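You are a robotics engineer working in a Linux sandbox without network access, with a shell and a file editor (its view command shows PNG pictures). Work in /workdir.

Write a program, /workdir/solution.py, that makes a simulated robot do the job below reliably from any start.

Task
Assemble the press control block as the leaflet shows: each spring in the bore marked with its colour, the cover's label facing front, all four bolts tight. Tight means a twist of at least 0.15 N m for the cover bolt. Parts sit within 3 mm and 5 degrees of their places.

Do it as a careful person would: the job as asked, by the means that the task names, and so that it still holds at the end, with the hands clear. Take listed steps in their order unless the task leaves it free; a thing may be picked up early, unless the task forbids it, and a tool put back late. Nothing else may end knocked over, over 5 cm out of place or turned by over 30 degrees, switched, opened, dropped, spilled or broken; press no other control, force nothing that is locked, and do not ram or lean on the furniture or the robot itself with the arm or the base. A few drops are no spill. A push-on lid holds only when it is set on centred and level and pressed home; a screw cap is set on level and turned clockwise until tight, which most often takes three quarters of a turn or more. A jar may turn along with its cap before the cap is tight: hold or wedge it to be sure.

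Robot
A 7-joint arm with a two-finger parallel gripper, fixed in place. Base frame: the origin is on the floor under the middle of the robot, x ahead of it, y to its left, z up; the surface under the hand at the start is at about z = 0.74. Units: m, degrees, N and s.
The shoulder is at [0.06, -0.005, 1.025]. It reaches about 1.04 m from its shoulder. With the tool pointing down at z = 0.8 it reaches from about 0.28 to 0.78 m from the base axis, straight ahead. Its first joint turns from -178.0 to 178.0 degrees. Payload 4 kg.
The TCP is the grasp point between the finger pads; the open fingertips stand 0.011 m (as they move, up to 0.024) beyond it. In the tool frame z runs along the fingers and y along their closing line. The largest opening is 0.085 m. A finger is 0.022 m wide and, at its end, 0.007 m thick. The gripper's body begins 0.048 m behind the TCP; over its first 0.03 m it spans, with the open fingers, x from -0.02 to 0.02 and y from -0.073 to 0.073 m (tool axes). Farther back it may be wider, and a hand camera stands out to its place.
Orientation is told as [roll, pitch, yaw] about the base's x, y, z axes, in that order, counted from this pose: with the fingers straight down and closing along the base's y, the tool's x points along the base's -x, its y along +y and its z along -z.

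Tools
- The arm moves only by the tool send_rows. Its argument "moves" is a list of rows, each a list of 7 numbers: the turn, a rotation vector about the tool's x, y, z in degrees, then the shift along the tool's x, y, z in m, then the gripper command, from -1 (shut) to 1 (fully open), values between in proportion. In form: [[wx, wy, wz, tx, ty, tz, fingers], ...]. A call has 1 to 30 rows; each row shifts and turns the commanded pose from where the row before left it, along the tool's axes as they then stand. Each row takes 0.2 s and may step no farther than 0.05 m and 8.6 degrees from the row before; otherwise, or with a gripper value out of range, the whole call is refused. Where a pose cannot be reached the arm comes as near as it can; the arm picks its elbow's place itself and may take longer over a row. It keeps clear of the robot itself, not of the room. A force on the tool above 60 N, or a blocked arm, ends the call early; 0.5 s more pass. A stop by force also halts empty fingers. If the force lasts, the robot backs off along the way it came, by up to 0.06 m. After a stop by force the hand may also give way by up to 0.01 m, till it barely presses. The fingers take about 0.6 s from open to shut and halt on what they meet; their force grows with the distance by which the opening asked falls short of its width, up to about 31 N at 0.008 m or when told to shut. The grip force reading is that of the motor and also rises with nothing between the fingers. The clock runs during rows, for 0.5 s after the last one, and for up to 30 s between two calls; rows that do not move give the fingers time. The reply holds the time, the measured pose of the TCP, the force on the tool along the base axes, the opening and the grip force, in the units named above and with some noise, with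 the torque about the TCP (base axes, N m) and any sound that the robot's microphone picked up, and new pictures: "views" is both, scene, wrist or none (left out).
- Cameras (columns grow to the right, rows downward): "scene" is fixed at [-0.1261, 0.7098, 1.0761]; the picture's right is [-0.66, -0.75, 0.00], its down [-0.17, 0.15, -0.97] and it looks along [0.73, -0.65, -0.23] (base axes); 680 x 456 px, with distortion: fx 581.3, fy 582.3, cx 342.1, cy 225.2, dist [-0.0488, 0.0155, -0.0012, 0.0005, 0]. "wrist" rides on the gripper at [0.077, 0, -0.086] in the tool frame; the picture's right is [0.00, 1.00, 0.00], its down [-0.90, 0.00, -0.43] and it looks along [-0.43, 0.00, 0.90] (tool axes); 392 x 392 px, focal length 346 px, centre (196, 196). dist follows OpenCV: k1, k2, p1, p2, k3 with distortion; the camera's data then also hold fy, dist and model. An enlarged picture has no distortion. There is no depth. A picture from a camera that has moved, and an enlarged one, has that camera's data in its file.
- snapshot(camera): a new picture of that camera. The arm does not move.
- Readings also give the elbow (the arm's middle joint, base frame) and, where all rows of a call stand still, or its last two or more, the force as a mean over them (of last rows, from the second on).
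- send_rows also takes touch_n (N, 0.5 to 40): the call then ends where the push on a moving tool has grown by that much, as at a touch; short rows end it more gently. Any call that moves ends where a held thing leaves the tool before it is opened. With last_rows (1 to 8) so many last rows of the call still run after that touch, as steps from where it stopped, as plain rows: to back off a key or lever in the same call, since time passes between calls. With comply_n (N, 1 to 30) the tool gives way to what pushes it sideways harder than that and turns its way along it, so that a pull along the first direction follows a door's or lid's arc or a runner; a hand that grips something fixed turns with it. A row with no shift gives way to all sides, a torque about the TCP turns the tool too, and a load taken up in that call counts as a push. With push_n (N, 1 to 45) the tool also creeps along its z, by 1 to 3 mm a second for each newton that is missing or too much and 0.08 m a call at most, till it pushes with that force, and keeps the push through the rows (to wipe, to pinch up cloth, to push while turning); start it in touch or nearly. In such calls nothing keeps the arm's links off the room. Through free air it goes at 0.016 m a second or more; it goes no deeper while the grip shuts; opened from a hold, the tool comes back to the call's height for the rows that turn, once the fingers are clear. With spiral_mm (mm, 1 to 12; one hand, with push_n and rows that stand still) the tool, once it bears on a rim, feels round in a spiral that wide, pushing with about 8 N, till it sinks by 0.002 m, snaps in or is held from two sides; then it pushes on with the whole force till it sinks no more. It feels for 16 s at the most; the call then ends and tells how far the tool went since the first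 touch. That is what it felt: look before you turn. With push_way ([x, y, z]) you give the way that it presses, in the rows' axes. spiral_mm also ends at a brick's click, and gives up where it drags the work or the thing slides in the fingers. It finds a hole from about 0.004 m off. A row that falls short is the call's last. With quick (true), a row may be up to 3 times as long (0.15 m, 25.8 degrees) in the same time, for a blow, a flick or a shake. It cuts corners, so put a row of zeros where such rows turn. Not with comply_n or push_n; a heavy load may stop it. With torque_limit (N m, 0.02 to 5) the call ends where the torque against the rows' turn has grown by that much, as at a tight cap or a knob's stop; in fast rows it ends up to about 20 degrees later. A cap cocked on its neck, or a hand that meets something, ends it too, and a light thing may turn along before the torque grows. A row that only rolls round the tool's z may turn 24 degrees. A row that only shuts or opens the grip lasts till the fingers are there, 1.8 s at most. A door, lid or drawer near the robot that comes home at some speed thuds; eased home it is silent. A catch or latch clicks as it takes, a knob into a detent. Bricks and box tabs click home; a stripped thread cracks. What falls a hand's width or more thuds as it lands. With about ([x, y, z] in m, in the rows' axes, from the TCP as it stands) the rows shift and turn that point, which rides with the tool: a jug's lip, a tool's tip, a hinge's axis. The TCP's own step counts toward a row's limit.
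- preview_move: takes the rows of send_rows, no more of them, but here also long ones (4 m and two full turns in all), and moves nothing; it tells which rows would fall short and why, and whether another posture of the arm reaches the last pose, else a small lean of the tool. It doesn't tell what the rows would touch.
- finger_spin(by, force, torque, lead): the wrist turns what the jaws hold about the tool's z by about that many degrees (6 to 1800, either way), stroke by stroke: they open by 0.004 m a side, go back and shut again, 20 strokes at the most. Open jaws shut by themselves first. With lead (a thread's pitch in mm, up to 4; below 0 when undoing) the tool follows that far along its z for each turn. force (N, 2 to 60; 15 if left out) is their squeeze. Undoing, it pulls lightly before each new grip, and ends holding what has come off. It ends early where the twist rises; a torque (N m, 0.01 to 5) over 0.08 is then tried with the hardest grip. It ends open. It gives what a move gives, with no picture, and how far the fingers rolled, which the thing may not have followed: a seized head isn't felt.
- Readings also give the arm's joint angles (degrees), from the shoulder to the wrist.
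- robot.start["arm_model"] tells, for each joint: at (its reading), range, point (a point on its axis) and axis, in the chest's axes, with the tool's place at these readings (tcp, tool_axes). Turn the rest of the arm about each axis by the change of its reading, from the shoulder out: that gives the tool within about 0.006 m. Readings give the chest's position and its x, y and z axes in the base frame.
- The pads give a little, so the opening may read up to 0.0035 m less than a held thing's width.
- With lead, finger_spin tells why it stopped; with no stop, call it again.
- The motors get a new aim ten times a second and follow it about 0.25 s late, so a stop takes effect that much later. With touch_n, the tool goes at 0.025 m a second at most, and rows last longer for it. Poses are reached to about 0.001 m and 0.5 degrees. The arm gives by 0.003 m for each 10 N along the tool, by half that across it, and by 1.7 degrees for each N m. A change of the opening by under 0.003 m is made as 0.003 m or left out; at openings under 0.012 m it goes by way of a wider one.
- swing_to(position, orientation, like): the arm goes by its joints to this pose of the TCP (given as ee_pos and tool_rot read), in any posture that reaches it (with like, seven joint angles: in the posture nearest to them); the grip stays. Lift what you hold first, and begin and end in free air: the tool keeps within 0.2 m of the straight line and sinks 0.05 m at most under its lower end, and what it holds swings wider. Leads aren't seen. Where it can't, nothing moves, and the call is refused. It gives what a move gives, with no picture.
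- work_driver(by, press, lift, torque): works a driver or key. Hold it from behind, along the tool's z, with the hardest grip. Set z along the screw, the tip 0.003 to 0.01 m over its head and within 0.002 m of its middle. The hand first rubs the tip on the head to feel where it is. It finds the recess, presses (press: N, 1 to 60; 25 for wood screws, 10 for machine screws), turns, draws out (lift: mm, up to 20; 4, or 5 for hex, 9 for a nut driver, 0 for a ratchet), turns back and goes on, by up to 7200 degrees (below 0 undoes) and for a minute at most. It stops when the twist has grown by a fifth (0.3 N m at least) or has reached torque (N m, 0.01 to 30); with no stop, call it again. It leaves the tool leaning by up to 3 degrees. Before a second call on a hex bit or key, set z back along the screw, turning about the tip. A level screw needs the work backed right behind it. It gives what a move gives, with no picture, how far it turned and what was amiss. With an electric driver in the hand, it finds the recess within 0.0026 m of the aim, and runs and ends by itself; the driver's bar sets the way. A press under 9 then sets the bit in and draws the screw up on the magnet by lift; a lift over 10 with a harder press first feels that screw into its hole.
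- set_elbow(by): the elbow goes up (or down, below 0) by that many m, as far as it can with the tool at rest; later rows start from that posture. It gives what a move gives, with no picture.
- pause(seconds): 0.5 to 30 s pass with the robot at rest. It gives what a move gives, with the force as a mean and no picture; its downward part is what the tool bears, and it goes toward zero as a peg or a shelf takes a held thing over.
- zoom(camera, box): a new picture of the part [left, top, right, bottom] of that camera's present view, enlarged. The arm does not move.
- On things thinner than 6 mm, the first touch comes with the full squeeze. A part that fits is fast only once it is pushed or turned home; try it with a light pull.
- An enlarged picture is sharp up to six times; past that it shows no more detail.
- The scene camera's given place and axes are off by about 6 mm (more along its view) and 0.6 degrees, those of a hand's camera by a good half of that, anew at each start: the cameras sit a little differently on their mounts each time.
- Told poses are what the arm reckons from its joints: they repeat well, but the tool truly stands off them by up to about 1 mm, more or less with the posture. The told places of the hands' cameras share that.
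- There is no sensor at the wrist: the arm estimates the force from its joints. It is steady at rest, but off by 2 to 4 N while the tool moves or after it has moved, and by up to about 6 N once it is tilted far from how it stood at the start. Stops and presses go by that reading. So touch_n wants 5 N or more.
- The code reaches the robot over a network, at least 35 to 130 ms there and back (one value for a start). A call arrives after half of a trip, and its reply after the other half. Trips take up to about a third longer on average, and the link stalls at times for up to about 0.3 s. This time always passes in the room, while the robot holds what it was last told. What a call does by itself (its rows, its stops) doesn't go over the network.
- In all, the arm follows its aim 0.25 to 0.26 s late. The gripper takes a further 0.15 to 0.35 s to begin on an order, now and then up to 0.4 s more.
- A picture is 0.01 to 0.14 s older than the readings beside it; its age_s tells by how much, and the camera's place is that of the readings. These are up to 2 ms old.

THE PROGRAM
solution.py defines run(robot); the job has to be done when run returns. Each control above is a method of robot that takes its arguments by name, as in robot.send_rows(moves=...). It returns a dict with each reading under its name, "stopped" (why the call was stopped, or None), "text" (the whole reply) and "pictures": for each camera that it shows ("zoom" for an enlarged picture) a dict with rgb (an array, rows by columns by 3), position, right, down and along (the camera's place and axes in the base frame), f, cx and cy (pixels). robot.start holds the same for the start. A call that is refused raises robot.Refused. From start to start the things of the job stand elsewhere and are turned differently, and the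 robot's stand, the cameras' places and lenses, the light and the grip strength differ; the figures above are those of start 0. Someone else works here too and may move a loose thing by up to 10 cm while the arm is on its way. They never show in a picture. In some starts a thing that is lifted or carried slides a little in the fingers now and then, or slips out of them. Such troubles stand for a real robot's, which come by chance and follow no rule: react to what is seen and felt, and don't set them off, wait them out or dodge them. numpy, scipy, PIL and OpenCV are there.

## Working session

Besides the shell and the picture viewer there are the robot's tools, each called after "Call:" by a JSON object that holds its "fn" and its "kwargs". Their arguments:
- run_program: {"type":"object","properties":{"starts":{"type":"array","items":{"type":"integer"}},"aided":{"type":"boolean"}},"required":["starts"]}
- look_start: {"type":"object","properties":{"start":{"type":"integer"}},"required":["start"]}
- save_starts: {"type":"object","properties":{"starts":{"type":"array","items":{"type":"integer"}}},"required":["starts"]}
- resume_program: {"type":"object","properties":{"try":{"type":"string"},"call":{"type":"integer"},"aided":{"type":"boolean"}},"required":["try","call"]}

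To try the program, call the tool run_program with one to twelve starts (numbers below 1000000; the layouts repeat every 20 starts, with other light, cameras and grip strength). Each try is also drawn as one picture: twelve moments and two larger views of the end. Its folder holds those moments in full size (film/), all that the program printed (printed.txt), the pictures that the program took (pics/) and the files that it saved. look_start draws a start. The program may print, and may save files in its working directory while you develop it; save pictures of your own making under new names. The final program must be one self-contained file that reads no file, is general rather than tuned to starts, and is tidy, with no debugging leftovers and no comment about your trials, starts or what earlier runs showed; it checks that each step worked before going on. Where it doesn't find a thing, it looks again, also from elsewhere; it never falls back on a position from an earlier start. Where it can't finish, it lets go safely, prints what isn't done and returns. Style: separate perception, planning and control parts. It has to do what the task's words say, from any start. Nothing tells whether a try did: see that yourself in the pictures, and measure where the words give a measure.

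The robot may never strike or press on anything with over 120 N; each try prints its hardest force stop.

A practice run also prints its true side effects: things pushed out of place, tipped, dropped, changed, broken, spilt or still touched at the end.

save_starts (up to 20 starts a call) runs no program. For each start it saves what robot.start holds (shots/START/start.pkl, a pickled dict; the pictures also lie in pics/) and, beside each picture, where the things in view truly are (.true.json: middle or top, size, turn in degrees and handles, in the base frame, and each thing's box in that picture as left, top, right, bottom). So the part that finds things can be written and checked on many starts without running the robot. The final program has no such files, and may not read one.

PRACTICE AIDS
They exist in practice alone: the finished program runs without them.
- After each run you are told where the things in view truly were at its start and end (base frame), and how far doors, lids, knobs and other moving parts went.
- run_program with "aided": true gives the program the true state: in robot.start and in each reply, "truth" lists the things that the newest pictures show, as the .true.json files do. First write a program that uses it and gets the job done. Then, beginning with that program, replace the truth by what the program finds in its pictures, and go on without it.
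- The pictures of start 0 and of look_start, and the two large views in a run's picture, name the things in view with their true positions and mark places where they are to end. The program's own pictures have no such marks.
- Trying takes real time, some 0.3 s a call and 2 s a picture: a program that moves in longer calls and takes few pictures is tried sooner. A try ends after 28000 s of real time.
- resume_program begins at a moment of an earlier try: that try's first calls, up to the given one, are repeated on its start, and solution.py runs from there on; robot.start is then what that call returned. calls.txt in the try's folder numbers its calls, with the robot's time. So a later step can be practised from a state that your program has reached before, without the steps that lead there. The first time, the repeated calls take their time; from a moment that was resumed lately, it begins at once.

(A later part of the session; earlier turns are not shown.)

```bash
cd /workdir; cat src/i_job.py
```

```text
# ======================================================================================
# The job
# ======================================================================================

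TOUCH = 7.0
CREEP_STEP = 1.5 * MM
STROKE, MOST_STROKES = 240.0, 9
FIRM_TORQUE, CORNER_RISE = 0.35, 0.5 * MM
NUDGES = np.array([(x, y, 0) for x, y in ((0, 0), (-1.3, 0), (1.3, 0), (0, 1.3), (0, -1.3), (0, 0),
                                          (-2.6, 0), (2.6, 0))]) * MM
MOST_PROUD = 3.5 * MM
ATTEMPTS = 7


class Job:
    """Leads the arm through the leaflet's steps, and checks each of them."""

    def __init__(self, robot):
        self.arm = Arm(robot)
        self.bench = None
        self.held = None
        self.stale = False

    # ---- Moving about ----

    def spheres(self):
        hand = hand_spheres(round(self.arm.opening, 3))
        return np.vstack([hand, self.held.held_spheres]) if self.held else hand

    def travel(self, goal):
        if self.arm.twisted and not self.held:
            self.rise()
        *way, _ = plan_route(self.bench, self.arm.pose, goal, self.spheres())
        if way:
            self.arm.move(*way)
            self.arm.raise_elbow()
        self.arm.move(goal, rest=1)
        self.arm.settle(goal, tolerance=4 * MM)

    def view_from(self, pose):
        self.travel(pose)
        return self.arm.look()

    def rise(self):
        """Go up, over the leaflet's height."""
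        self.arm.move(*climb(self.arm.pose, NOMINAL_TABLE + 0.2, 0.62))
        self.arm.move(*climb(self.arm.pose, NOMINAL_TABLE + 0.36, 0.55))
        self.arm.untwist()
        self.arm.raise_elbow()

    # ---- Handling ----

    def lower(self, pose, touch=TOUCH, creep=0.0):
        """From straight over the pose, feel down to it; tells how far over it the tool stopped.

        It creeps for the first stretch, so that a touch there doesn't shift the load in the fingers.
        """
        start = self.arm.place[2]
        self.arm.settle(pose.at_height(start))
        heights = np.arange(start - CREEP_STEP, max(start - creep, pose.place[2]), -CREEP_STEP)
        if self.arm.move(*map(pose.at_height, heights), pose, touch_n=touch):
            return self.arm.place[2] - pose.place[2]
        return 0.0

    def take(self, grasp):
        """Come down on the thing with the fingers on either side of it, and grip it."""
        short = self.lower(grasp.pose)
        if short > 2.5 * MM:
            self.bench.blocked.append(grasp.pose)
            raise Trouble("the fingers met something on their way down")
        self.arm.settle(grasp.pose.moved(UP * (short + MM) * (short != 0)), tolerance=0.5 * MM)
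        if not self.arm.grasp(grasp.width, grasp.play):
            self.arm.open_to(grasp.width + 2 * grasp.gap)
            raise Trouble("the fingers did not close on it")
        self.held = grasp
        trace("took", width=self.arm.opening * 1000, short=short / MM)

    def let_go(self):
        held, self.held = self.held, None
        self.arm.open_to(held.width + 2 * RELEASE_GAP)

    def set_down(self, pose):
        """Put what the hand holds down at the pose, and lift the hand clear of it."""
        self.travel(pose.moved(UP * 0.03))
        short = self.lower(pose)
        trace("set down", short=short / MM)
        self.let_go()
        self.arm.move(self.arm.pose.moved(UP * 0.04))

    # ---- Finding things ----

    def search_block(self):
        self.rise()
        for pose in search_poses():
            self.arm.move(*sweep(self.arm.pose, pose), rest=1)
            view = self.arm.look()
            colour = table_colour(view)
            if colour is not None:
                self.arm.optics.table_rgb = view.table_rgb = colour
                if block := find_block(view, NOMINAL_TABLE + BLOCK_SIZE[2]):
                    return block
        raise Trouble("the block is not to be seen")

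    def find_block_again(self):
        """Look round the block's last place, and take on the place where it is now."""
        bench, block = self.bench, self.bench.block
        spots = [(0, 0), (-0.1, 0.1), (-0.1, -0.1), (0, 0.18), (0, -0.18), (0.1, 0)]
        poses = [overview(block.point(x + MARK_X, y), 0.36) for x, y in spots]
        for pose in with_room(bench, poses, self.spheres()):
            view = self.view_from(pose)
            found = block_under_cover(view, block) if bench.covered else find_block(view, block.origin[2])
            if found and found.bore_y == block.bore_y:
                trace("block", moved=(found.origin - block.origin) / MM, yaw=found.yaw - block.yaw)
                bench.block = replace(found, yaw=block.yaw + wrap(found.yaw - block.yaw))
                return True
        return False

    def sight_block(self, view):
        """Correct the block's place by its marks in the view; tells whether they were there."""
        block = self.bench.block
        marks = sight_marks(view, block, reach=3.5 * MM)
        if marks:
            shift = np.mean([place - block.mark(colour) for colour, place in marks.items()], axis=0)
            trace("marks", n=len(marks), shift=shift / MM)
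            block.origin = block.origin + shift
        return bool(marks)

    def survey_views(self):
        views = []
        for pose in survey_poses(self.bench.block):
            self.arm.move(*sweep(self.arm.pose, pose), rest=1)
            views.append(self.arm.look())
        self.arm.untwist()
        return views

    def explore(self):
        """Find the block, learn the camera's mount from it and take stock of the table."""
        self.bench = Bench(self.search_block())
        views = self.survey_views()
        self.bench.leaflet = find_leaflet(Chart(views, self.bench.block))
        poses = with_room(self.bench, calibration_poses(self.bench.block), self.spheres())
        result = calibrate([self.view_from(pose) for pose in poses], self.bench.block)
        if len(poses) < 4 or not result:
            raise Trouble("the sightings of the block disagree")
        self.arm.optics.mount, self.bench.block = result
        for view in views:
            view.set_mount(self.arm.optics.mount)
        self.bench = survey_bench(Chart(views, self.bench.block), self.bench)
        self.stale = False
        trace("stock", [(p.kind.name, np.round(p.top[:2], 3).tolist()) for p in self.bench.parts])

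    def survey_again(self):
        """Take stock anew. Parts that are no longer where they were are searched for."""
        self.rise()
        self.arm.open_to(FULL_OPENING)
        self.find_block_again()
        self.rise()
        chart, before = Chart(self.survey_views(), self.bench.block), self.bench.parts
        self.bench = bench = survey_bench(chart, self.bench)
        seen = bench.parts
        bench.parts = [part for part in before if part.tilt == 0 and among(part, seen)]
        trace("stock", len(bench.parts), [(p.kind.name, np.round(p.top[:2], 3).tolist()) for p in seen if not among(p, bench.parts)])
        for kind in bench.missing():
            leads = [part.top for part in seen + before if part.kind is kind and not among(part, bench.parts)]
            for lead in leads + find_leads(chart, bench, kind):
                if kind in bench.missing():
                    self.retrieve(kind, lead)
        self.stale = False

    def examine(self, kind, near, again=True):
        """Look at the place from several sides; gives the part of this kind that is there, if any."""
        views = []
        self.arm.fingers = self.arm.finger_command(FULL_OPENING)
        for pose in close_views(self.bench, near):
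            self.travel(pose)
            views.append(self.arm.look_closely(near, 0.03 + kind.length / 2))
        part = identify(views, self.bench, kind, near) if len(views) > 1 else None
        trace("EXAM", kind.name, views=len(views), near=near * 1000, **(dict(mid=part.middle * 1000, tilt=part.tilt, az=bearing(part.axis)) if part else {}))
        if not part or among(part, self.bench.parts):
            return None
        off_centre = part.tilt > 0 and flat_distance(part.middle, near) > 0.025
        return self.examine(kind, part.middle, again=False) if off_centre and again else part

    def retrieve(self, kind, near):
        """If a stray part is near that place, stand it where it can be taken, and list it."""
        for _ in range(4):
            part = self.examine(kind, near)
            if not part:
                return
            ready = part.tilt == 0 and any(grasps_of(self.bench, part))
            plan = None if ready else plan_righting(self.bench, part)
            if not plan:
                return self.bench.parts.append(part)
            grasp, release = plan
            trace("righting", lean=grasp.pose.lean, roll=roll_of(grasp.pose), width=grasp.width / MM, down=release.lean, to=release.place * 1000)
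            self.arm.fingers = self.arm.finger_command(grasp.width + 2 * grasp.gap)
            self.travel(grasp.pose.moved(UP * (part.solid.frame.origin[2] - part.lowest + 0.012)))
            self.take(grasp)
            self.set_down(release)
            near = carried(part, grasp.pose, release).middle

    # ---- The round parts ----

    def find_part(self, part, pose):
        """Pin the part down from the pose, or else from straight above."""
        self.travel(pose)
        top = locate_part(self.arm.look_closely(part.top, part.kind.radius + 0.012), part, 9 * MM)
        if top is None:
            for above in with_room(self.bench, [overview(part.top, 0.24)], self.spheres()):
                self.travel(above)
                top = locate_part(self.arm.look_closely(part.top, 0.035), part, 0.014)
        if top is None:
            self.bench.parts.remove(part)
            raise Trouble(f"the {part.kind.name} is not where it was")
        part.top = top

    def fetch(self, seat):
        kind, bench = seat.kind, self.bench
        width = 2 * kind.radius
        plan = plan_transfer(bench, seat, [part for part in bench.parts if part.kind is kind and part.tilt == 0])
        if not plan:
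            raise Trouble(f"no {kind.name} is seen where the fingers have room")
        part, heading, grip = plan
        self.arm.fingers = self.arm.finger_command(width + 2 * FINGER_GAP)
        self.find_part(part, look_pose(bench, part, heading, grip))
        _, heading, grip = plan_transfer(bench, seat, [part]) or plan
        trace("plan", seat.name, lean=grip.lean, roll=heading - natural_heading(part.top), top=part.top * 1000)
        self.travel(look_pose(bench, part, heading, grip))
        bench.parts.remove(part)
        self.take(Grasp(grip.pose(part.top, heading), width, part.spheres, grip=grip))

    def aim(self, seat):
        """Bring the held part over its hole; gives the heading, and where its top is when it is let go."""
        kind, held = seat.kind, self.held
        for _ in range(3):
            block = self.bench.block
            placing = plan_placing(self.bench, seat, held.grip)
            if not placing:
                raise Trouble("the fingers have no room at its seat")
            heading, drop, _ = placing
            self.travel(held.grip.pose(seat.hover(block), heading))
            mouth = block.point(*seat.hole, kind.mouth)
            if kind is BOLT:
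                seen = locate_hole(self.arm.look_closely(mouth, 0.012), mouth, COVER_HOLE_RADIUS)
                if seen is not None:
                    block.origin = block.origin + seen - mouth
                    return heading, seat.top(block) + UP * drop
            else:
                mark = min(map(block.mark, COLOURS), key=lambda mark: flat_distance(mark, mouth)
                           + (not in_sight(self.arm.pose, held.width, mark, MARK_RADIUS)))
                view = self.arm.look_closely([mouth, mark], 0.012)
                trace("HAND", kind.name, top=held.grip.top(self.arm.pose) * 1000, heading=heading)
                if self.sight_block(view):
                    return heading, seat.top(block) + UP * drop + play_of_seat(view, seat, block)
            if not self.find_block_again():
                break
        raise Trouble("its hole is not to be seen")

    def insert(self, seat):
        """Feel the held part into its hole and let it go there."""
        kind, grip = seat.kind, self.held.grip
        for nudge in NUDGES:
            heading, top = self.aim(seat)
            top = top + turn_z(heading) @ nudge
            entering = self.bench.block.origin[2] + kind.mouth + kind.length
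            self.arm.move(grip.pose(np.r_[top[:2], entering + 0.011], heading), rest=1)
            short = self.lower(grip.pose(top, heading), creep=0.011 + LEAST_ENTRY)
            entry = entering - grip.top(self.arm.pose)[2]
            trace("insert", short=short / MM, entry=entry / MM, force=self.arm.reply["ft_force"])
            if entry > LEAST_ENTRY - 1.5 * MM:
                return self.let_go()
            self.arm.move(self.arm.pose.moved(UP * 0.015))
        raise Trouble("it does not go into its hole")

    def is_seated(self, kind, top):
        """Look from aslant whether a part of this kind has its top at that place."""
        self.travel(top_grip(FULL_OPENING / 2, -0.05, 0).pose(top, self.arm.pose.heading))
        height = proudness(self.arm.look_closely(top, kind.radius + 0.014), kind, top)
        trace("SEAT", kind.name, top=top * 1000)
        return height is not None and height < MOST_PROUD

    def press_home(self, kind, top):
        """Press on a part in its hole with the shut fingertips; tells whether it is felt at its height."""
        pose = top_grip(0, 0, 0).pose(top, self.arm.pose.heading)
        self.travel(pose.moved(UP * (kind.mouth + kind.length - kind.seated + 0.01)))
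        self.arm.open_to(0)
        short = self.lower(pose.moved(-UP * 2 * MOST_PROUD), touch=1.5 * TOUCH)
        trace("pressed", short=short / MM)
        self.arm.move(self.arm.pose.moved(UP * 0.02))
        self.arm.open_to(FULL_OPENING / 2)
        return abs(short - 2 * MOST_PROUD) < 2.5 * MM

    def fit_part(self, seat):
        self.fetch(seat)
        try:
            self.insert(seat)
        except Dropped:
            self.held, top = None, seat.top(self.bench.block)
            if flat_distance(self.arm.place, top) > 0.03 or not self.is_seated(seat.kind, top):
                raise
        place = seat.kind, seat.top(self.bench.block)
        if not (self.is_seated(*place) or self.press_home(*place) or self.is_seated(*place)):
            raise Trouble("it does not sit in its place")
        self.bench.filled.append(seat)

    # ---- The cover ----

    def lay_cover_flat(self):
        """Take the cover from where it lies askew, and lay it on the table."""
        plan = plan_laying_flat(self.bench)
        if not plan:
            raise Trouble("the cover lies where the fingers have no room")
        grasp, release = plan
        trace("laying", lean=grasp.pose.lean, roll=roll_of(grasp.pose), to=release.place * 1000)
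        self.arm.fingers = self.arm.finger_command(grasp.width + 2 * grasp.gap)
        self.travel(grasp.pose.moved(UP * 0.045))
        self.bench.cover = None
        self.take(grasp)
        self.set_down(release)
        self.bench.cover = Frame(grasp.grip.top(release), release.heading - 90)

    def read_label(self):
        """Turn the cover's frame so that the label is seen on its front."""
        cover, seen = self.bench.cover, []
        self.arm.fingers = self.arm.finger_command(FULL_OPENING)
        for pose in side_views(self.bench, cover):
            direction = bearing(pose.axes @ CAMERA_ALONG)
            if any(abs(wrap(direction - other)) < 50 for other in seen):
                continue
            seen.append(direction)
            view = self.view_from(pose)
            cover = locate_cover(view, cover, 8 * MM)
            if not cover:
                raise Trouble("the cover is not where it was")
            evidence = label_evidence([view], cover)
            trace("label", evidence=evidence)
            if abs(evidence) > 0.15:
                self.bench.cover = replace(cover, yaw=wrap(cover.yaw + 180 * (evidence < 0)))
                return
        raise Trouble("the cover's label is not to be seen")

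    def fetch_cover(self):
        """Take the cover; gives the tool's heading from the cover's yaw."""
        if not self.bench.cover:
            raise Trouble("the cover is not to be seen")
        if isinstance(self.bench.cover, Slant):
            self.lay_cover_flat()
        self.read_label()
        plan = plan_cover(self.bench)
        if not plan:
            raise Trouble("the fingers have no room at the cover")
        grip, turn, gap = plan
        cover = self.bench.cover
        self.arm.fingers = self.arm.finger_command(COVER_SIZE[0] + 2 * gap)
        view = self.view_from(unwound(grip.pose(cover.origin + UP * 0.06, cover.yaw + turn)))
        cover = locate_cover(view, cover, 6 * MM)
        if not cover:
            raise Trouble("the cover is not where it was")
        cover.origin[2] = self.bench.block.table + COVER_SIZE[2]
        pose = unwound(grip.pose(cover.origin, cover.yaw + turn))
        self.arm.move(pose.moved(UP * 0.035))
        self.bench.cover = None
        self.take(Grasp(pose, COVER_SIZE[0], cover_spheres(cover), gap, grip))
        return turn

    def fit_cover(self):
        turn = self.fetch_cover()
        bench, planned = self.bench, self.held.grip
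        beside = unwound(planned.pose(bench.cover_seat.point(0.032, 0, 0.036), bench.block.yaw + turn))
        view = self.view_from(beside)
        trace("HAND", "cover", top=planned.top(self.arm.pose) * 1000, heading=beside.heading)
        grip = measure_grip(view, self.arm.pose, planned, cover_outline().placed(np.zeros(3), turn_z(90)))
        if not grip or abs(grip.lean - planned.lean) > 6:
            raise Trouble("it has shifted in the fingers")
        if not self.sight_block(view):
            raise Trouble("the block is not where it was")
        for nudge in NUDGES:
            pose = grip.pose(bench.cover_seat.origin + turn_z(beside.heading) @ nudge - UP * MM, beside.heading)
            self.arm.move(pose.moved(UP * 0.036), rest=1)
            short = self.lower(pose, touch=1.5 * TOUCH)
            trace("cover on", short=short / MM, force=self.arm.reply["ft_force"])
            if short < 4 * MM:
                break
            self.arm.move(pose.moved(UP * 0.036))
        else:
            raise Trouble("it does not go on")
        self.let_go()
        self.arm.move(self.arm.pose.moved(UP * 0.06), rest=1)
        cover = locate_cover(self.arm.look(), bench.cover_seat, 4 * MM)
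        if not cover or np.linalg.norm(cover.origin - bench.cover_seat.origin) > 2.8 * MM:
            raise Trouble("it does not sit in its place")
        bench.covered = True

    # ---- The bolts ----

    def twist(self, pose, by):
        """Take the bolt's head at the pose and turn it clockwise; tells whether it then stands firm.

        The shut fingers ride over the corners of a head that stands, and are forced apart by them.
        That takes over 0.2 N m, and their opening shows it better than the arm's torque reading.
        """
        self.arm.roll(self.arm.pose.heading - pose.heading)
        self.arm.settle(pose, tolerance=0.5 * MM)
        if not self.arm.grasp(2 * BOLT.radius, play=MM):
            raise Trouble("the fingers did not close on its head")
        resisted = self.arm.roll(by, torque_limit=FIRM_TORQUE)
        turned = pose.heading - self.arm.pose.heading
        openings = []
        for _ in range(3):
            self.arm.roll(20)
            openings.append(self.arm.opening)
        trace("stroke", resisted, turned=turned, w=np.array(openings) / MM, grip=self.arm.reply["gripper_force"], f=self.arm.reply["ft_force"], q=self.arm.reply["joint angles"][6])
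        self.arm.open_to(2 * (BOLT.radius + FINGER_GAP))
        return np.ptp(openings) > CORNER_RISE

    def tighten(self, seat):
        """Run the bolt down in long strokes, until it stands firm twice in a row."""
        width, bolt = 2 * BOLT.radius, Part(BOLT, seat.top(self.bench.block))
        self.arm.fingers = self.arm.finger_command(width + 2 * FINGER_GAP)
        self.travel(overview(bolt.top, 0.19))
        top = locate_part(self.arm.look_closely(bolt.top, 0.02), bolt, 4 * MM)
        if top is None:
            raise Trouble("the bolt is not where it was")
        head = top - UP * BOLT_THREAD
        pose = top_grip(width, BOLT.grip_depth - 2 * MM, 0).pose(head, natural_heading(head))
        self.travel(pose.moved(UP * 0.02))
        if self.lower(pose) > MM:
            raise Trouble("the fingers met something on their way down")
        wound, nearly = (replace(pose, heading=pose.heading + by) for by in (STROKE / 2 + 30, 60))
        if not any(self.twist(wound, STROKE) and self.twist(nearly, 20) for _ in range(MOST_STROKES)):
            raise Trouble("it does not come tight")
        self.arm.move(self.arm.pose.moved(UP * 0.02))
        if not self.is_seated(BOLT, head):
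            raise Trouble("its head is not down on the cover")

    # ---- The whole ----

    def attempt(self, name, step, *arguments):
        """Do the step; after a trouble, put the load back, look at the bench anew and try again."""
        for _ in range(ATTEMPTS):
            try:
                if self.held:
                    self.set_down(self.held.pose)
                if self.stale and step != self.explore:
                    self.survey_again()
                step(*arguments)
                return True
            except Trouble as trouble:
                print(f"{name}: {trouble}")
                self.stale = True
                if isinstance(trouble, Dropped):
                    self.held = None
        return False

    def withdraw(self):
        """Let go of what is still held, as low as can be, and take the hand clear."""
        with suppress(Trouble):
            if self.held:
                self.set_down(self.held.pose)
        with suppress(Trouble):
            if self.held:
                self.arm.move(self.arm.pose.at_height(self.bench.block.table), touch_n=TOUCH)
                self.let_go()
        with suppress(Trouble):
            self.rise()

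    def steps(self):
        return ([(seat.name, self.fit_part, seat) for seat in assembly_seats(self.bench.block)]
                + [("cover", self.fit_cover)]
                + [(seat.name, self.fit_part, seat) for seat in bolt_seats()]
                + [(f"tightening {seat.name}", self.tighten, seat) for seat in bolt_seats()])

    def run(self):
        if not self.attempt("survey", self.explore):
            self.withdraw()
            return print("Not done: the block was not found, so nothing is assembled.")
        steps = self.steps()
        while steps and self.attempt(*steps[0]):
            steps.pop(0)
        self.withdraw()
        print("Not done: " + ", ".join(step[0] for step in steps) if steps else "The block is assembled.")


def run(robot):
    Job(robot).run()
```

```bash
cd /workdir; cat src/d_survey.py src/e_close.py
```

```text
# ---- The survey of the bench ----

@dataclass
class Bench:
    """What stands on the table, and what has been put into the block."""
    block: Block
    leaflet: Leaflet = None
    cover: Frame = None
    racks: list = field(default_factory=list)
    key: list = field(default_factory=list)
    parts: list = field(default_factory=list)
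    free: list = field(default_factory=list)
    filled: list = field(default_factory=list)
    covered: bool = False
    blocked: list = field(default_factory=list)

    @property
    def cover_seat(self):
        return Frame(self.block.point(0, 0, COVER_SIZE[2]), self.block.yaw)

    def missing(self):
        """The kinds of which there are too few, on the table and in the block together."""
        kinds = [thing.kind for thing in self.parts + self.filled]
        return [kind for kind, count in PARTS_LIST.items() if kinds.count(kind) < count]

    def bodies(self):
        """The block and the cover."""
        cover = self.cover_seat if self.covered else self.cover
        return [self.block.solid] + ([cover_solid(cover)] if cover else [])

    def small_things(self):
        parts = self.parts + [Part(seat.kind, seat.top(self.block)) for seat in self.filled]
        return self.key + [part.solid for part in parts]

    def solids(self):
        return self.bodies() + self.racks + self.small_things() + [self.leaflet] * bool(self.leaflet)

    def footprints(self):
        """What covers the table widely: the block, the cover, the leaflet and all behind it."""
        return self.bodies() + ([self.leaflet.footprint] if self.leaflet else [])

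    def levels(self, kind, place):
        """The heights on which a part may rest at that place."""
        table = self.block.table
        levels = [table] + [solid.frame.origin[2] for solid in self.bodies() + self.racks
                            if solid.beside(place) < 0.01]
        in_rack = kind.raised and any(rack.beside(place) < -8 * MM for rack in self.racks)
        return levels + [table + kind.raised] * bool(in_rack)

    def lookalikes(self, kind, level):
        """The known things that could be taken for a part of this kind that rests at that level."""
        if kind.look == "grey":
            return self.solids()
        beside = [body for body in self.bodies() if body.frame.origin[2] > level + MM]
        marks = [Prism(Frame(self.block.mark(colour), 0), radius=MARK_RADIUS)
                 for colour in COLOURS if colour == kind.look]
        return beside + marks + self.small_things() + [self.leaflet] * bool(self.leaflet)


def disc(radius):
    """A round filter kernel with a radius in cells."""
    ticks = np.arange(-np.ceil(radius), np.ceil(radius) + 1)
    return np.clip(radius + 0.5 - np.hypot(*np.meshgrid(ticks, ticks)), 0, 1).astype(np.float32)


class Chart:
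    """Lays views over one another on level planes. A thing is sharp only at its own height."""

    HALF, CELL = np.array([0.4, 0.64]), 1.5 * MM

    def __init__(self, views, block):
        self.views = views
        self.table = block.table
        self.corner = Frame(block.point(*-self.HALF, -BLOCK_SIZE[2]), block.yaw)
        self.size = tuple(int(cells) for cells in 2 * self.HALF / self.CELL)
        self.clear = [view.clear for view in views]
        self.bare = self.mean("table", 0, unseen=0.5)
        self.clear = [view.clear * self.over_table(view) for view in views]

    def over_table(self, view):
        """One where the view looks at the table's top or at what stands on it."""
        bare = cv2.erode((self.bare > 0.9).astype(np.uint8), np.ones((7, 7), np.uint8))
        rim = max(cv2.findContours(bare, cv2.RETR_EXTERNAL, cv2.CHAIN_APPROX_SIMPLE)[0],
                  key=cv2.contourArea)
        beyond = np.ones_like(view.clear)
        view.blot(beyond, np.array([self.place(cell, 0) for cell in cv2.convexHull(rim)[:, 0]]))
        return 1 - beyond

    def place(self, cell, height):
        return self.corner.point(cell[0] * self.CELL, cell[1] * self.CELL, height)

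    def lay(self, view, image, height):
        lens = np.array([[view.focal, 0, view.centre[0] - 0.5],
                         [0, view.focal, view.centre[1] - 0.5], [0, 0, 1]])
        plane = np.c_[turn_z(self.corner.yaw)[:, :2] * self.CELL,
                      self.place((0, 0), height) - view.place]
        return cv2.warpPerspective(image, lens @ view.axes.T @ plane, self.size,
                                   flags=cv2.INTER_LINEAR | cv2.WARP_INVERSE_MAP)

    def sums(self, look, height, hiding=()):
        """The summed look at that height, and how many views see each cell past `hiding`."""
        total, count = 0, 0
        for view, clear in zip(self.views, self.clear):
            clear = clear.copy()
            for solid in hiding:
                view.blot(clear, solid.corners(self.table, 2 * MM))
            total += self.lay(view, view.shade(look) * clear, height)
            count += self.lay(view, clear, height)
        return total, count

    def mean(self, look, height, unseen=0.0):
        total, count = self.sums(look, height)
        return np.where(count > 0.5, total / np.maximum(count, 0.5), unseen).astype(np.float32)

    def erase(self, image, solid, margin):
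        """Clear the solid's footprint from the chart."""
        cells = self.corner.local(solid.corners(self.table, margin))[:, :2] / self.CELL
        cv2.fillConvexPoly(image, cv2.convexHull(cells.round().astype(np.int32)), 0)

    def boxes(self, mask, height, narrowest):
        """The upright boxes around the mask's patches, each with its longer side along y."""
        kernel = (disc(narrowest / 2 / self.CELL) > 0.5).astype(np.uint8)
        mask = cv2.morphologyEx(mask.astype(np.uint8), cv2.MORPH_OPEN, kernel)
        for rim in cv2.findContours(mask, cv2.RETR_EXTERNAL, cv2.CHAIN_APPROX_SIMPLE)[0]:
            middle, (across, along), angle = cv2.minAreaRect(rim)
            if across > along:
                across, along, angle = along, across, angle + 90
            yield Prism(Frame(self.place(middle, height), self.corner.yaw + angle),
                        ((across + 1) * self.CELL / 2, (along + 1) * self.CELL / 2))

    def spots(self, look, height, radius, hiding):
        """How much each cell looks like the middle of a round top of that radius."""
        total, count = self.sums(look, height, hiding)
        inner, outer = disc(radius / self.CELL), disc((radius + 5 * MM) / self.CELL)
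        gap = disc((radius + 1.5 * MM) / self.CELL)
        ring = outer - np.pad(gap, (len(outer) - len(gap)) // 2)
        within, around = (cv2.filter2D(total, -1, kernel) / np.maximum(
            cv2.filter2D(count, -1, kernel), 0.9 * kernel.sum()) for kernel in (inner, ring))
        return (within - around) * (cv2.filter2D(count, -1, ring) > 0.8 * ring.sum())


def find_leaflet(chart):
    """The leaflet, from the straight foot of the large patch that hides the table."""
    cell = 4 * chart.CELL
    hidden = cv2.resize(1 - chart.bare, None, fx=0.25, fy=0.25, interpolation=cv2.INTER_AREA)
    width, best = round(LEAFLET_WIDTH / cell), (0.55, None)
    pattern = np.zeros((width + 9 - width % 2, 27), np.float32)
    pattern[:, 11:13] = -1 / (2 * width)
    pattern[:, 13:] = -0.3 / (14 * 8)
    pattern[4:-4, 13:] = 1 / (14 * width)
    for angle in np.arange(-45, 45, 0.5):
        turn = cv2.getRotationMatrix2D((hidden.shape[1] / 2, hidden.shape[0] / 2), angle, 1)
        turned = cv2.warpAffine(hidden, turn, hidden.shape[::-1], borderValue=0.5)
        _, score, _, foot = cv2.minMaxLoc(cv2.filter2D(turned, -1, pattern))
        if score > best[0]:
            foot = cv2.invertAffineTransform(turn) @ (foot[0] - 0.5, foot[1], 1)
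            best = score, Leaflet(Frame(chart.place(4 * foot + 1.5, 0), chart.corner.yaw + angle))
    return best[1]


def cover_outline():
    x, y = COVER_SIZE[:2] / 2
    corners = [(-x, -y, 0), (x, -y, 0), (x, y, 0), (-x, y, 0)]
    return joined([arc(COVER_HOLE_RADIUS, (*hole, 0), count=20) for hole in BOLT_HOLES]
                  + [line(corners[i - 1], corners[i], (30, 12)[i % 2]) for i in range(4)])


def label_evidence(views, cover):
    """Above zero if the label is on the frame's front, below zero if it is on its back."""
    evidence = 0.0
    for view, side in product(views, (1, -1)):
        middle, flanks = (np.array([cover.point(-side * COVER_SIZE[0] / 2, y * MM, z * MM)
                                    for y in places for z in (-13, -16, -19)])
                          for places in (range(-30, 31, 4), (-72, -64, -56, 56, 64, 72)))
        facing = unit(view.place - middle.mean(axis=0)) @ turn_z(cover.yaw) @ (-side, 0, 0)
        red = view.relative[..., 0].copy()
        if (facing > 0.15 and view.sample(view.clear, np.vstack([middle, flanks])).mean() > 0.95
                and view.sample(view.shade("blue"), flanks).mean() > 0.4):
            paler = np.log(view.sample(red, middle).mean() / np.median(view.sample(red, flanks)))
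            evidence += side * facing * np.clip(2.5 * (paler - 0.6), -1, 1)
    return evidence


def blue_rim(view, near):
    """Pixels on the rim of the blue patch at those places, where the view shows what is beside it."""
    blue = cv2.morphologyEx((view.shade("blue") > 0.3).astype(np.uint8), cv2.MORPH_OPEN, np.ones((5, 5)))
    rims = [rim[::4, 0] for rim in cv2.findContours(blue, cv2.RETR_EXTERNAL, cv2.CHAIN_APPROX_NONE)[0]
            if any(cv2.pointPolygonTest(rim, pixel, False) > 0 for pixel in view.project(near).tolist())]
    pixels = np.vstack([np.empty((0, 2)), *rims])
    clear = cv2.erode(view.clear, np.ones((5, 5)), borderValue=0)
    return pixels[clear[tuple(pixels.astype(int).T[::-1])] > 0]


def beyond_hull(pixels, corners):
    """How far the pixels lie outside of the corners' convex hull; below zero inside."""
    hull = corners[cv2.convexHull(corners.astype(np.float32), returnPoints=False)[:, 0]]
    normals = unit(np.roll(hull, -1, axis=0) - hull)[:, ::-1] * (1, -1)
    return np.max(pixels @ normals.T - np.sum(hull * normals, axis=1), axis=1)


def fit_cover_body(chart, rough):
    """The frame, level or not, in which the cover has the blue patch's silhouette in all views."""
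    spine = np.array([rough.point(0, y) for y in np.linspace(-0.06, 0.06, 5)])
    rims = [(view, rim) for view in chart.views if len(rim := blue_rim(view, spine))]
    box = np.array(list(product((-0.5, 0.5), repeat=3))) * COVER_SIZE
    spread = np.array([0.01, 0.01, 0.01, 5, 5, 10])

    def body(scaled):
        return Slant(scaled[:3] * spread[:3], *scaled[3:] * spread[3:])

    def misfit(scaled):
        corners = body(scaled).origin + box @ body(scaled).axes.T
        gaps = [beyond_hull(rim, view.project(corners)) + 0.5 for view, rim in rims]
        return np.concatenate(gaps + [5 * np.maximum(chart.table - corners[:, 2], 0) / MM, scaled[4:]])

    guesses = [(*rough.origin[:2], chart.table + height, rough.yaw, pitch, roll) for height, pitch, roll in
               ((0.016, 0, 0), (0.045, 15, 0), (0.045, -15, 0), (0.03, 0, 30), (0.03, 0, -30), (0.09, 0, 0))]
    fit = min((least_squares(misfit, guess / spread, loss="cauchy", f_scale=1.5, max_nfev=40)
               for guess in guesses), key=lambda fit: fit.cost)
    trace("body", cost=fit.cost, at=body(fit.x).origin * 1000, angles=fit.x[3:] * spread[3:])
    return replace(body(fit.x), origin=body(fit.x).point(0, 0, COVER_SIZE[2] / 2))


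def find_cover(chart, bench):
    """The cover's frame. If it lies flat on the table, its label is most likely on the front."""
    blue = chart.mean("blue", COVER_SIZE[2])
    if bench.leaflet:
        chart.erase(blue, bench.leaflet.footprint, 0.0)
    boxes = [box for box in chart.boxes(cv2.blur(blue, (3, 3)) > 0.5, COVER_SIZE[2], narrowest=0.018)
             if box.half[1] > 0.06]
    if not boxes:
        return None
    cover = fit_cover_body(chart, max(boxes, key=lambda box: box.half[0]).frame)
    flat = Frame(np.r_[cover.origin[:2], chart.table + COVER_SIZE[2]], cover.yaw)
    if cover.origin[2] > flat.origin[2] + 8 * MM or abs(cover.pitch) > 3.5 or abs(cover.roll) > 13:
        return cover
    return replace(flat, yaw=wrap(flat.yaw + 180 * (label_evidence(chart.views, flat) < 0)))


def find_racks(chart, bench):
    height = RACK_SIZES[:, 2].mean()
    white = chart.mean("white", height)
    for solid in bench.footprints():
        chart.erase(white, solid, 8 * MM)
    white = cv2.morphologyEx(white, cv2.MORPH_CLOSE, np.ones((13, 13), np.uint8))
    racks = []
    for box in chart.boxes(white > 0.6, height, narrowest=0.027):
        if box.half[0] < 0.035 and box.half[1] > 0.1:
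            size = min(RACK_SIZES, key=lambda size: abs(size[1] - 2 * box.half[1]))
            if abs(size[1] - 2 * box.half[1]) > 7 * MM:
                size = np.r_[2 * np.array(box.half), RACK_SIZES[:, 2].max()]
            racks.append(standing_box(box.frame, size, chart.table))
    return racks


def find_key(chart, bench):
    """The key's red handle and its stand."""
    red = chart.mean("red", HANDLE_HEIGHT)
    for solid in bench.footprints():
        chart.erase(red, solid, 4 * MM)
    return [solid for handle in chart.boxes(red > 0.7, HANDLE_HEIGHT + HANDLE_RADIUS, narrowest=0.008)
            if handle.half[1] > 0.022 for solid in
            (replace(handle, radius=MM), standing_box(handle.frame, STAND_SIZE, chart.table))]


def find_parts(chart, bench):
    """The round parts that stand on the table or in a rack, the likeliest first."""
    tall = [solid for solid in (bench.block.solid, bench.leaflet) if solid]
    scores = {}
    for kind, height, weight in [(CAGE, 54, 1.15), (POPPET, 54, 1.0), (DOWEL, 30, 1.0),
                                 (ORIFICE, 24, 1.4), (BOLT, 58, 1.35),
                                 *((spring, 35, 1.3) for spring in SPRINGS.values())]:
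        hiding = tall + bench.racks * (kind.look == "grey")
        scores[kind] = weight * chart.spots(kind.look, height * MM, kind.radius, hiding)
        for solid in bench.footprints() + bench.key + bench.racks * (not kind.raised):
            chart.erase(scores[kind], solid, 0.6 * kind.radius)
    parts = []
    while True:
        kind = max(scores, key=lambda kind: scores[kind].max())
        _, best, _, cell = cv2.minMaxLoc(scores[kind])
        if best < 0.45:
            return parts
        place = chart.place(cell, kind.length)
        racked = any(rack.beside(place) < -10 * MM for rack in bench.racks)
        part = Part(kind, place + UP * kind.raised * racked)
        real = racked or kind is not BOLT
        for other in scores if real else [kind]:
            chart.erase(scores[other], part.solid, other.radius)
        if real:
            parts.append(part)


def find_free_spots(chart):
    """Places on the table with bare table all round, each with that patch's radius."""
    room = cv2.distanceTransform((chart.bare > 0.6).astype(np.uint8), cv2.DIST_L2, 5) * chart.CELL
    return [(chart.place((x, y), 0), room[y, x]) for x in range(0, chart.size[0], 16)
            for y in range(0, chart.size[1], 16) if room[y, x] > 0.035]


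def survey_bench(chart, known):
    """The bench with everything that the chart shows around the block."""
    bench = replace(known, leaflet=find_leaflet(chart) or known.leaflet, cover=None)
    if not bench.covered:
        bench.cover = find_cover(chart, bench)
    racks = find_racks(chart, bench)
    bench.racks = racks if len(racks) >= len(known.racks) else known.racks
    bench.key = find_key(chart, bench) or known.key
    bench.parts = find_parts(chart, bench)
    bench.free = find_free_spots(chart)
    return bench


# ---- Close looks ----

SURE_FIT = 0.5


def ring_outline(rings):
    return joined(arc(radius, (0, 0, z), count=36) for radius, z in rings)


def shows_look(view, kind, top):
    """Whether an end of a part at that place has the kind's look."""
    return view.sample(view.shade(kind.look), top + arc(0.75 * kind.radius).points).mean() > 0.3


def locate_part(view, part, reach):
    """The part's top, if the part stands within `reach` of where it was last seen."""
    kind = part.kind
    top, share = locate(view, ring_outline(kind.rings), part.top, reach)
    painted = kind.look not in COLOURS or shows_look(view, kind, top)
    trace("locate", kind.name, share=share, moved=(top - part.top) / MM, painted=painted)
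    return top if share > SURE_FIT and painted else None


def proudness(view, kind, top):
    """How far over that place a part in its hole has its top; None if none is seen there."""
    if kind in SPRINGS.values():
        coil, above = (view.sample(view.shade(kind.look), top + arc(4.6 * MM).points + UP * z).mean()
                       for z in (-2 * MM, 0.025))
        trace("seated", kind.name, coil=coil, above=above)
        return 0.0 if coil > 0.35 and above < 0.2 else None
    outline, ray = ring_outline(kind.rings), view.place - top
    step, beside = 1.5 * view.pixel_size(top), unit(np.cross(UP, ray))
    shifts = np.array([beside * aside + UP * z for aside in np.arange(-1.5 * MM, 1.6 * MM, step)
                       for z in np.arange(-5 * MM, 0.016, 1.5 * step)])
    rough = shifts[np.argmax(shift_scores(view, outline.placed(top), shifts))]
    shift, share = fit_outline([view], lambda shift: outline.placed(top + shift),
                               rough, (0.3 * MM, 0.3 * MM, 2 * MM))
    height = shift[2] - ray[2] * (shift[:2] @ ray[:2]) / (ray[:2] @ ray[:2])    # on the hole's axis
    trace("seated", kind.name, share=share, height=height / MM, slope=ray[2] / np.hypot(*ray[:2]))
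    return height if share > SURE_FIT else None


def locate_cover(view, cover, reach):
    """The cover's frame, if it lies level within `reach` of the given one."""
    outline = cover_outline()
    outline = outline.only(view.sample(
        view.clear, outline.placed(cover.origin, turn_z(cover.yaw)).points) > 0.9)
    if len(outline.points) < 40:
        return None
    shifts = level_shifts(reach, 1.5 * view.pixel_size(cover.origin))
    yaws = cover.yaw + np.arange(-2.5, 2.6, 0.5)
    scores = [shift_scores(view, outline.placed(cover.origin, turn_z(yaw)), shifts) for yaw in yaws]
    yaw, shift = np.unravel_index(np.argmax(scores), np.shape(scores))
    values, share = fit_outline([view], lambda v: outline.placed(v[:3], turn_z(v[3])),
                                (*cover.origin + shifts[shift], yaws[yaw]), (MM, MM, 2 * MM, 1))
    trace("cover", share=share, moved=(values[:3] - cover.origin) / MM, yaw=values[3] - cover.yaw)
    return Frame(values[:3], values[3]) if share > SURE_FIT else None


def block_under_cover(view, block):
    """The block, from the cover that lies on it; None if unseen."""
    level = block.origin[2] + COVER_SIZE[2]
    mask = (cv2.blur(view.shade("blue") * view.clear, (3, 3)) > 0.6).astype(np.uint8)
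    for rim in cv2.findContours(mask, cv2.RETR_EXTERNAL, cv2.CHAIN_APPROX_SIMPLE)[0]:
        points = view.on_level(rim[:, 0], level)[:, :2].astype(np.float32)
        middle, (across, along), angle = cv2.minAreaRect(points)
        if across > along:
            across, along, angle = along, across, angle + 90
        if np.all(np.abs(np.array([across, along]) - COVER_SIZE[:2]) < 0.02):
            yaw = block.yaw + wrap(2 * (angle - block.yaw)) / 2
            cover = locate_cover(view, Frame(np.r_[middle, level], yaw), 0.012)
            if cover and abs(cover.origin[2] - level) < 0.012:
                return replace(block, origin=np.r_[cover.origin[:2], block.origin[2]], yaw=cover.yaw)
    return None


def locate_hole(view, near, radius):
    """The mouth of a hole of that radius near that place, if it is seen."""
    mouth, share = locate(view, arc(radius), near, 3 * MM)
    trace("hole", share=share, moved=(mouth - near) / MM)
    return mouth if share > SURE_FIT else None


def play_of_seat(view, seat, block):
    """How far off its bore's axis the poppet stands that is to take a spring; zero for other seats."""
    mouth = block.point(*seat.hole, seat.kind.mouth)
    if seat.kind in SPRINGS.values():
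        seen, share = locate(view, ring_outline(POPPET.rings), mouth, 1.5 * MM)
        trace("mouth", share=share, moved=(seen - mouth) / MM)
        if share > SURE_FIT:
            return seen - mouth
    return np.zeros(3)


def measure_grip(view, pose, grip, outline):
    """How the thing with that outline now sits in the hand; None if it isn't seen there.

    It can only slide in the plane of the pads and tilt about their closing line.
    """
    top, axes = grip.top(pose), turn_z(pose.heading)
    outline = outline.only(view.sample(view.clear, outline.placed(top, axes).points) > 0.9)

    def placed(values):
        return outline.placed(top + axes @ values[:3], axes @ turn_y(pose.lean - grip.lean + values[3]))

    shifts = np.array(list(product(np.arange(-3, 3.1, 0.5), (-0.4, 0, 0.4), np.arange(-10, 2, 0.5)))) * MM
    tilts = np.arange(-8, 8.1, 0.5)
    scores = [shift_scores(view, placed((0, 0, 0, tilt)), shifts @ axes.T) for tilt in tilts]
    tilt, shift = np.unravel_index(np.argmax(scores), np.shape(scores))
    values, share = fit_outline([view], placed, (*shifts[shift], tilts[tilt]), (0.5 * MM, MM, MM, 1))
    trace("grip", share=share, shift=values[:3] / MM, tilt=values[3])
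    if share < SURE_FIT:
        return None
    lean = grip.lean - values[3]
    return Grip(lean, turn_y(lean - pose.lean) @ ((top - pose.place) @ axes + values[:3]))
```

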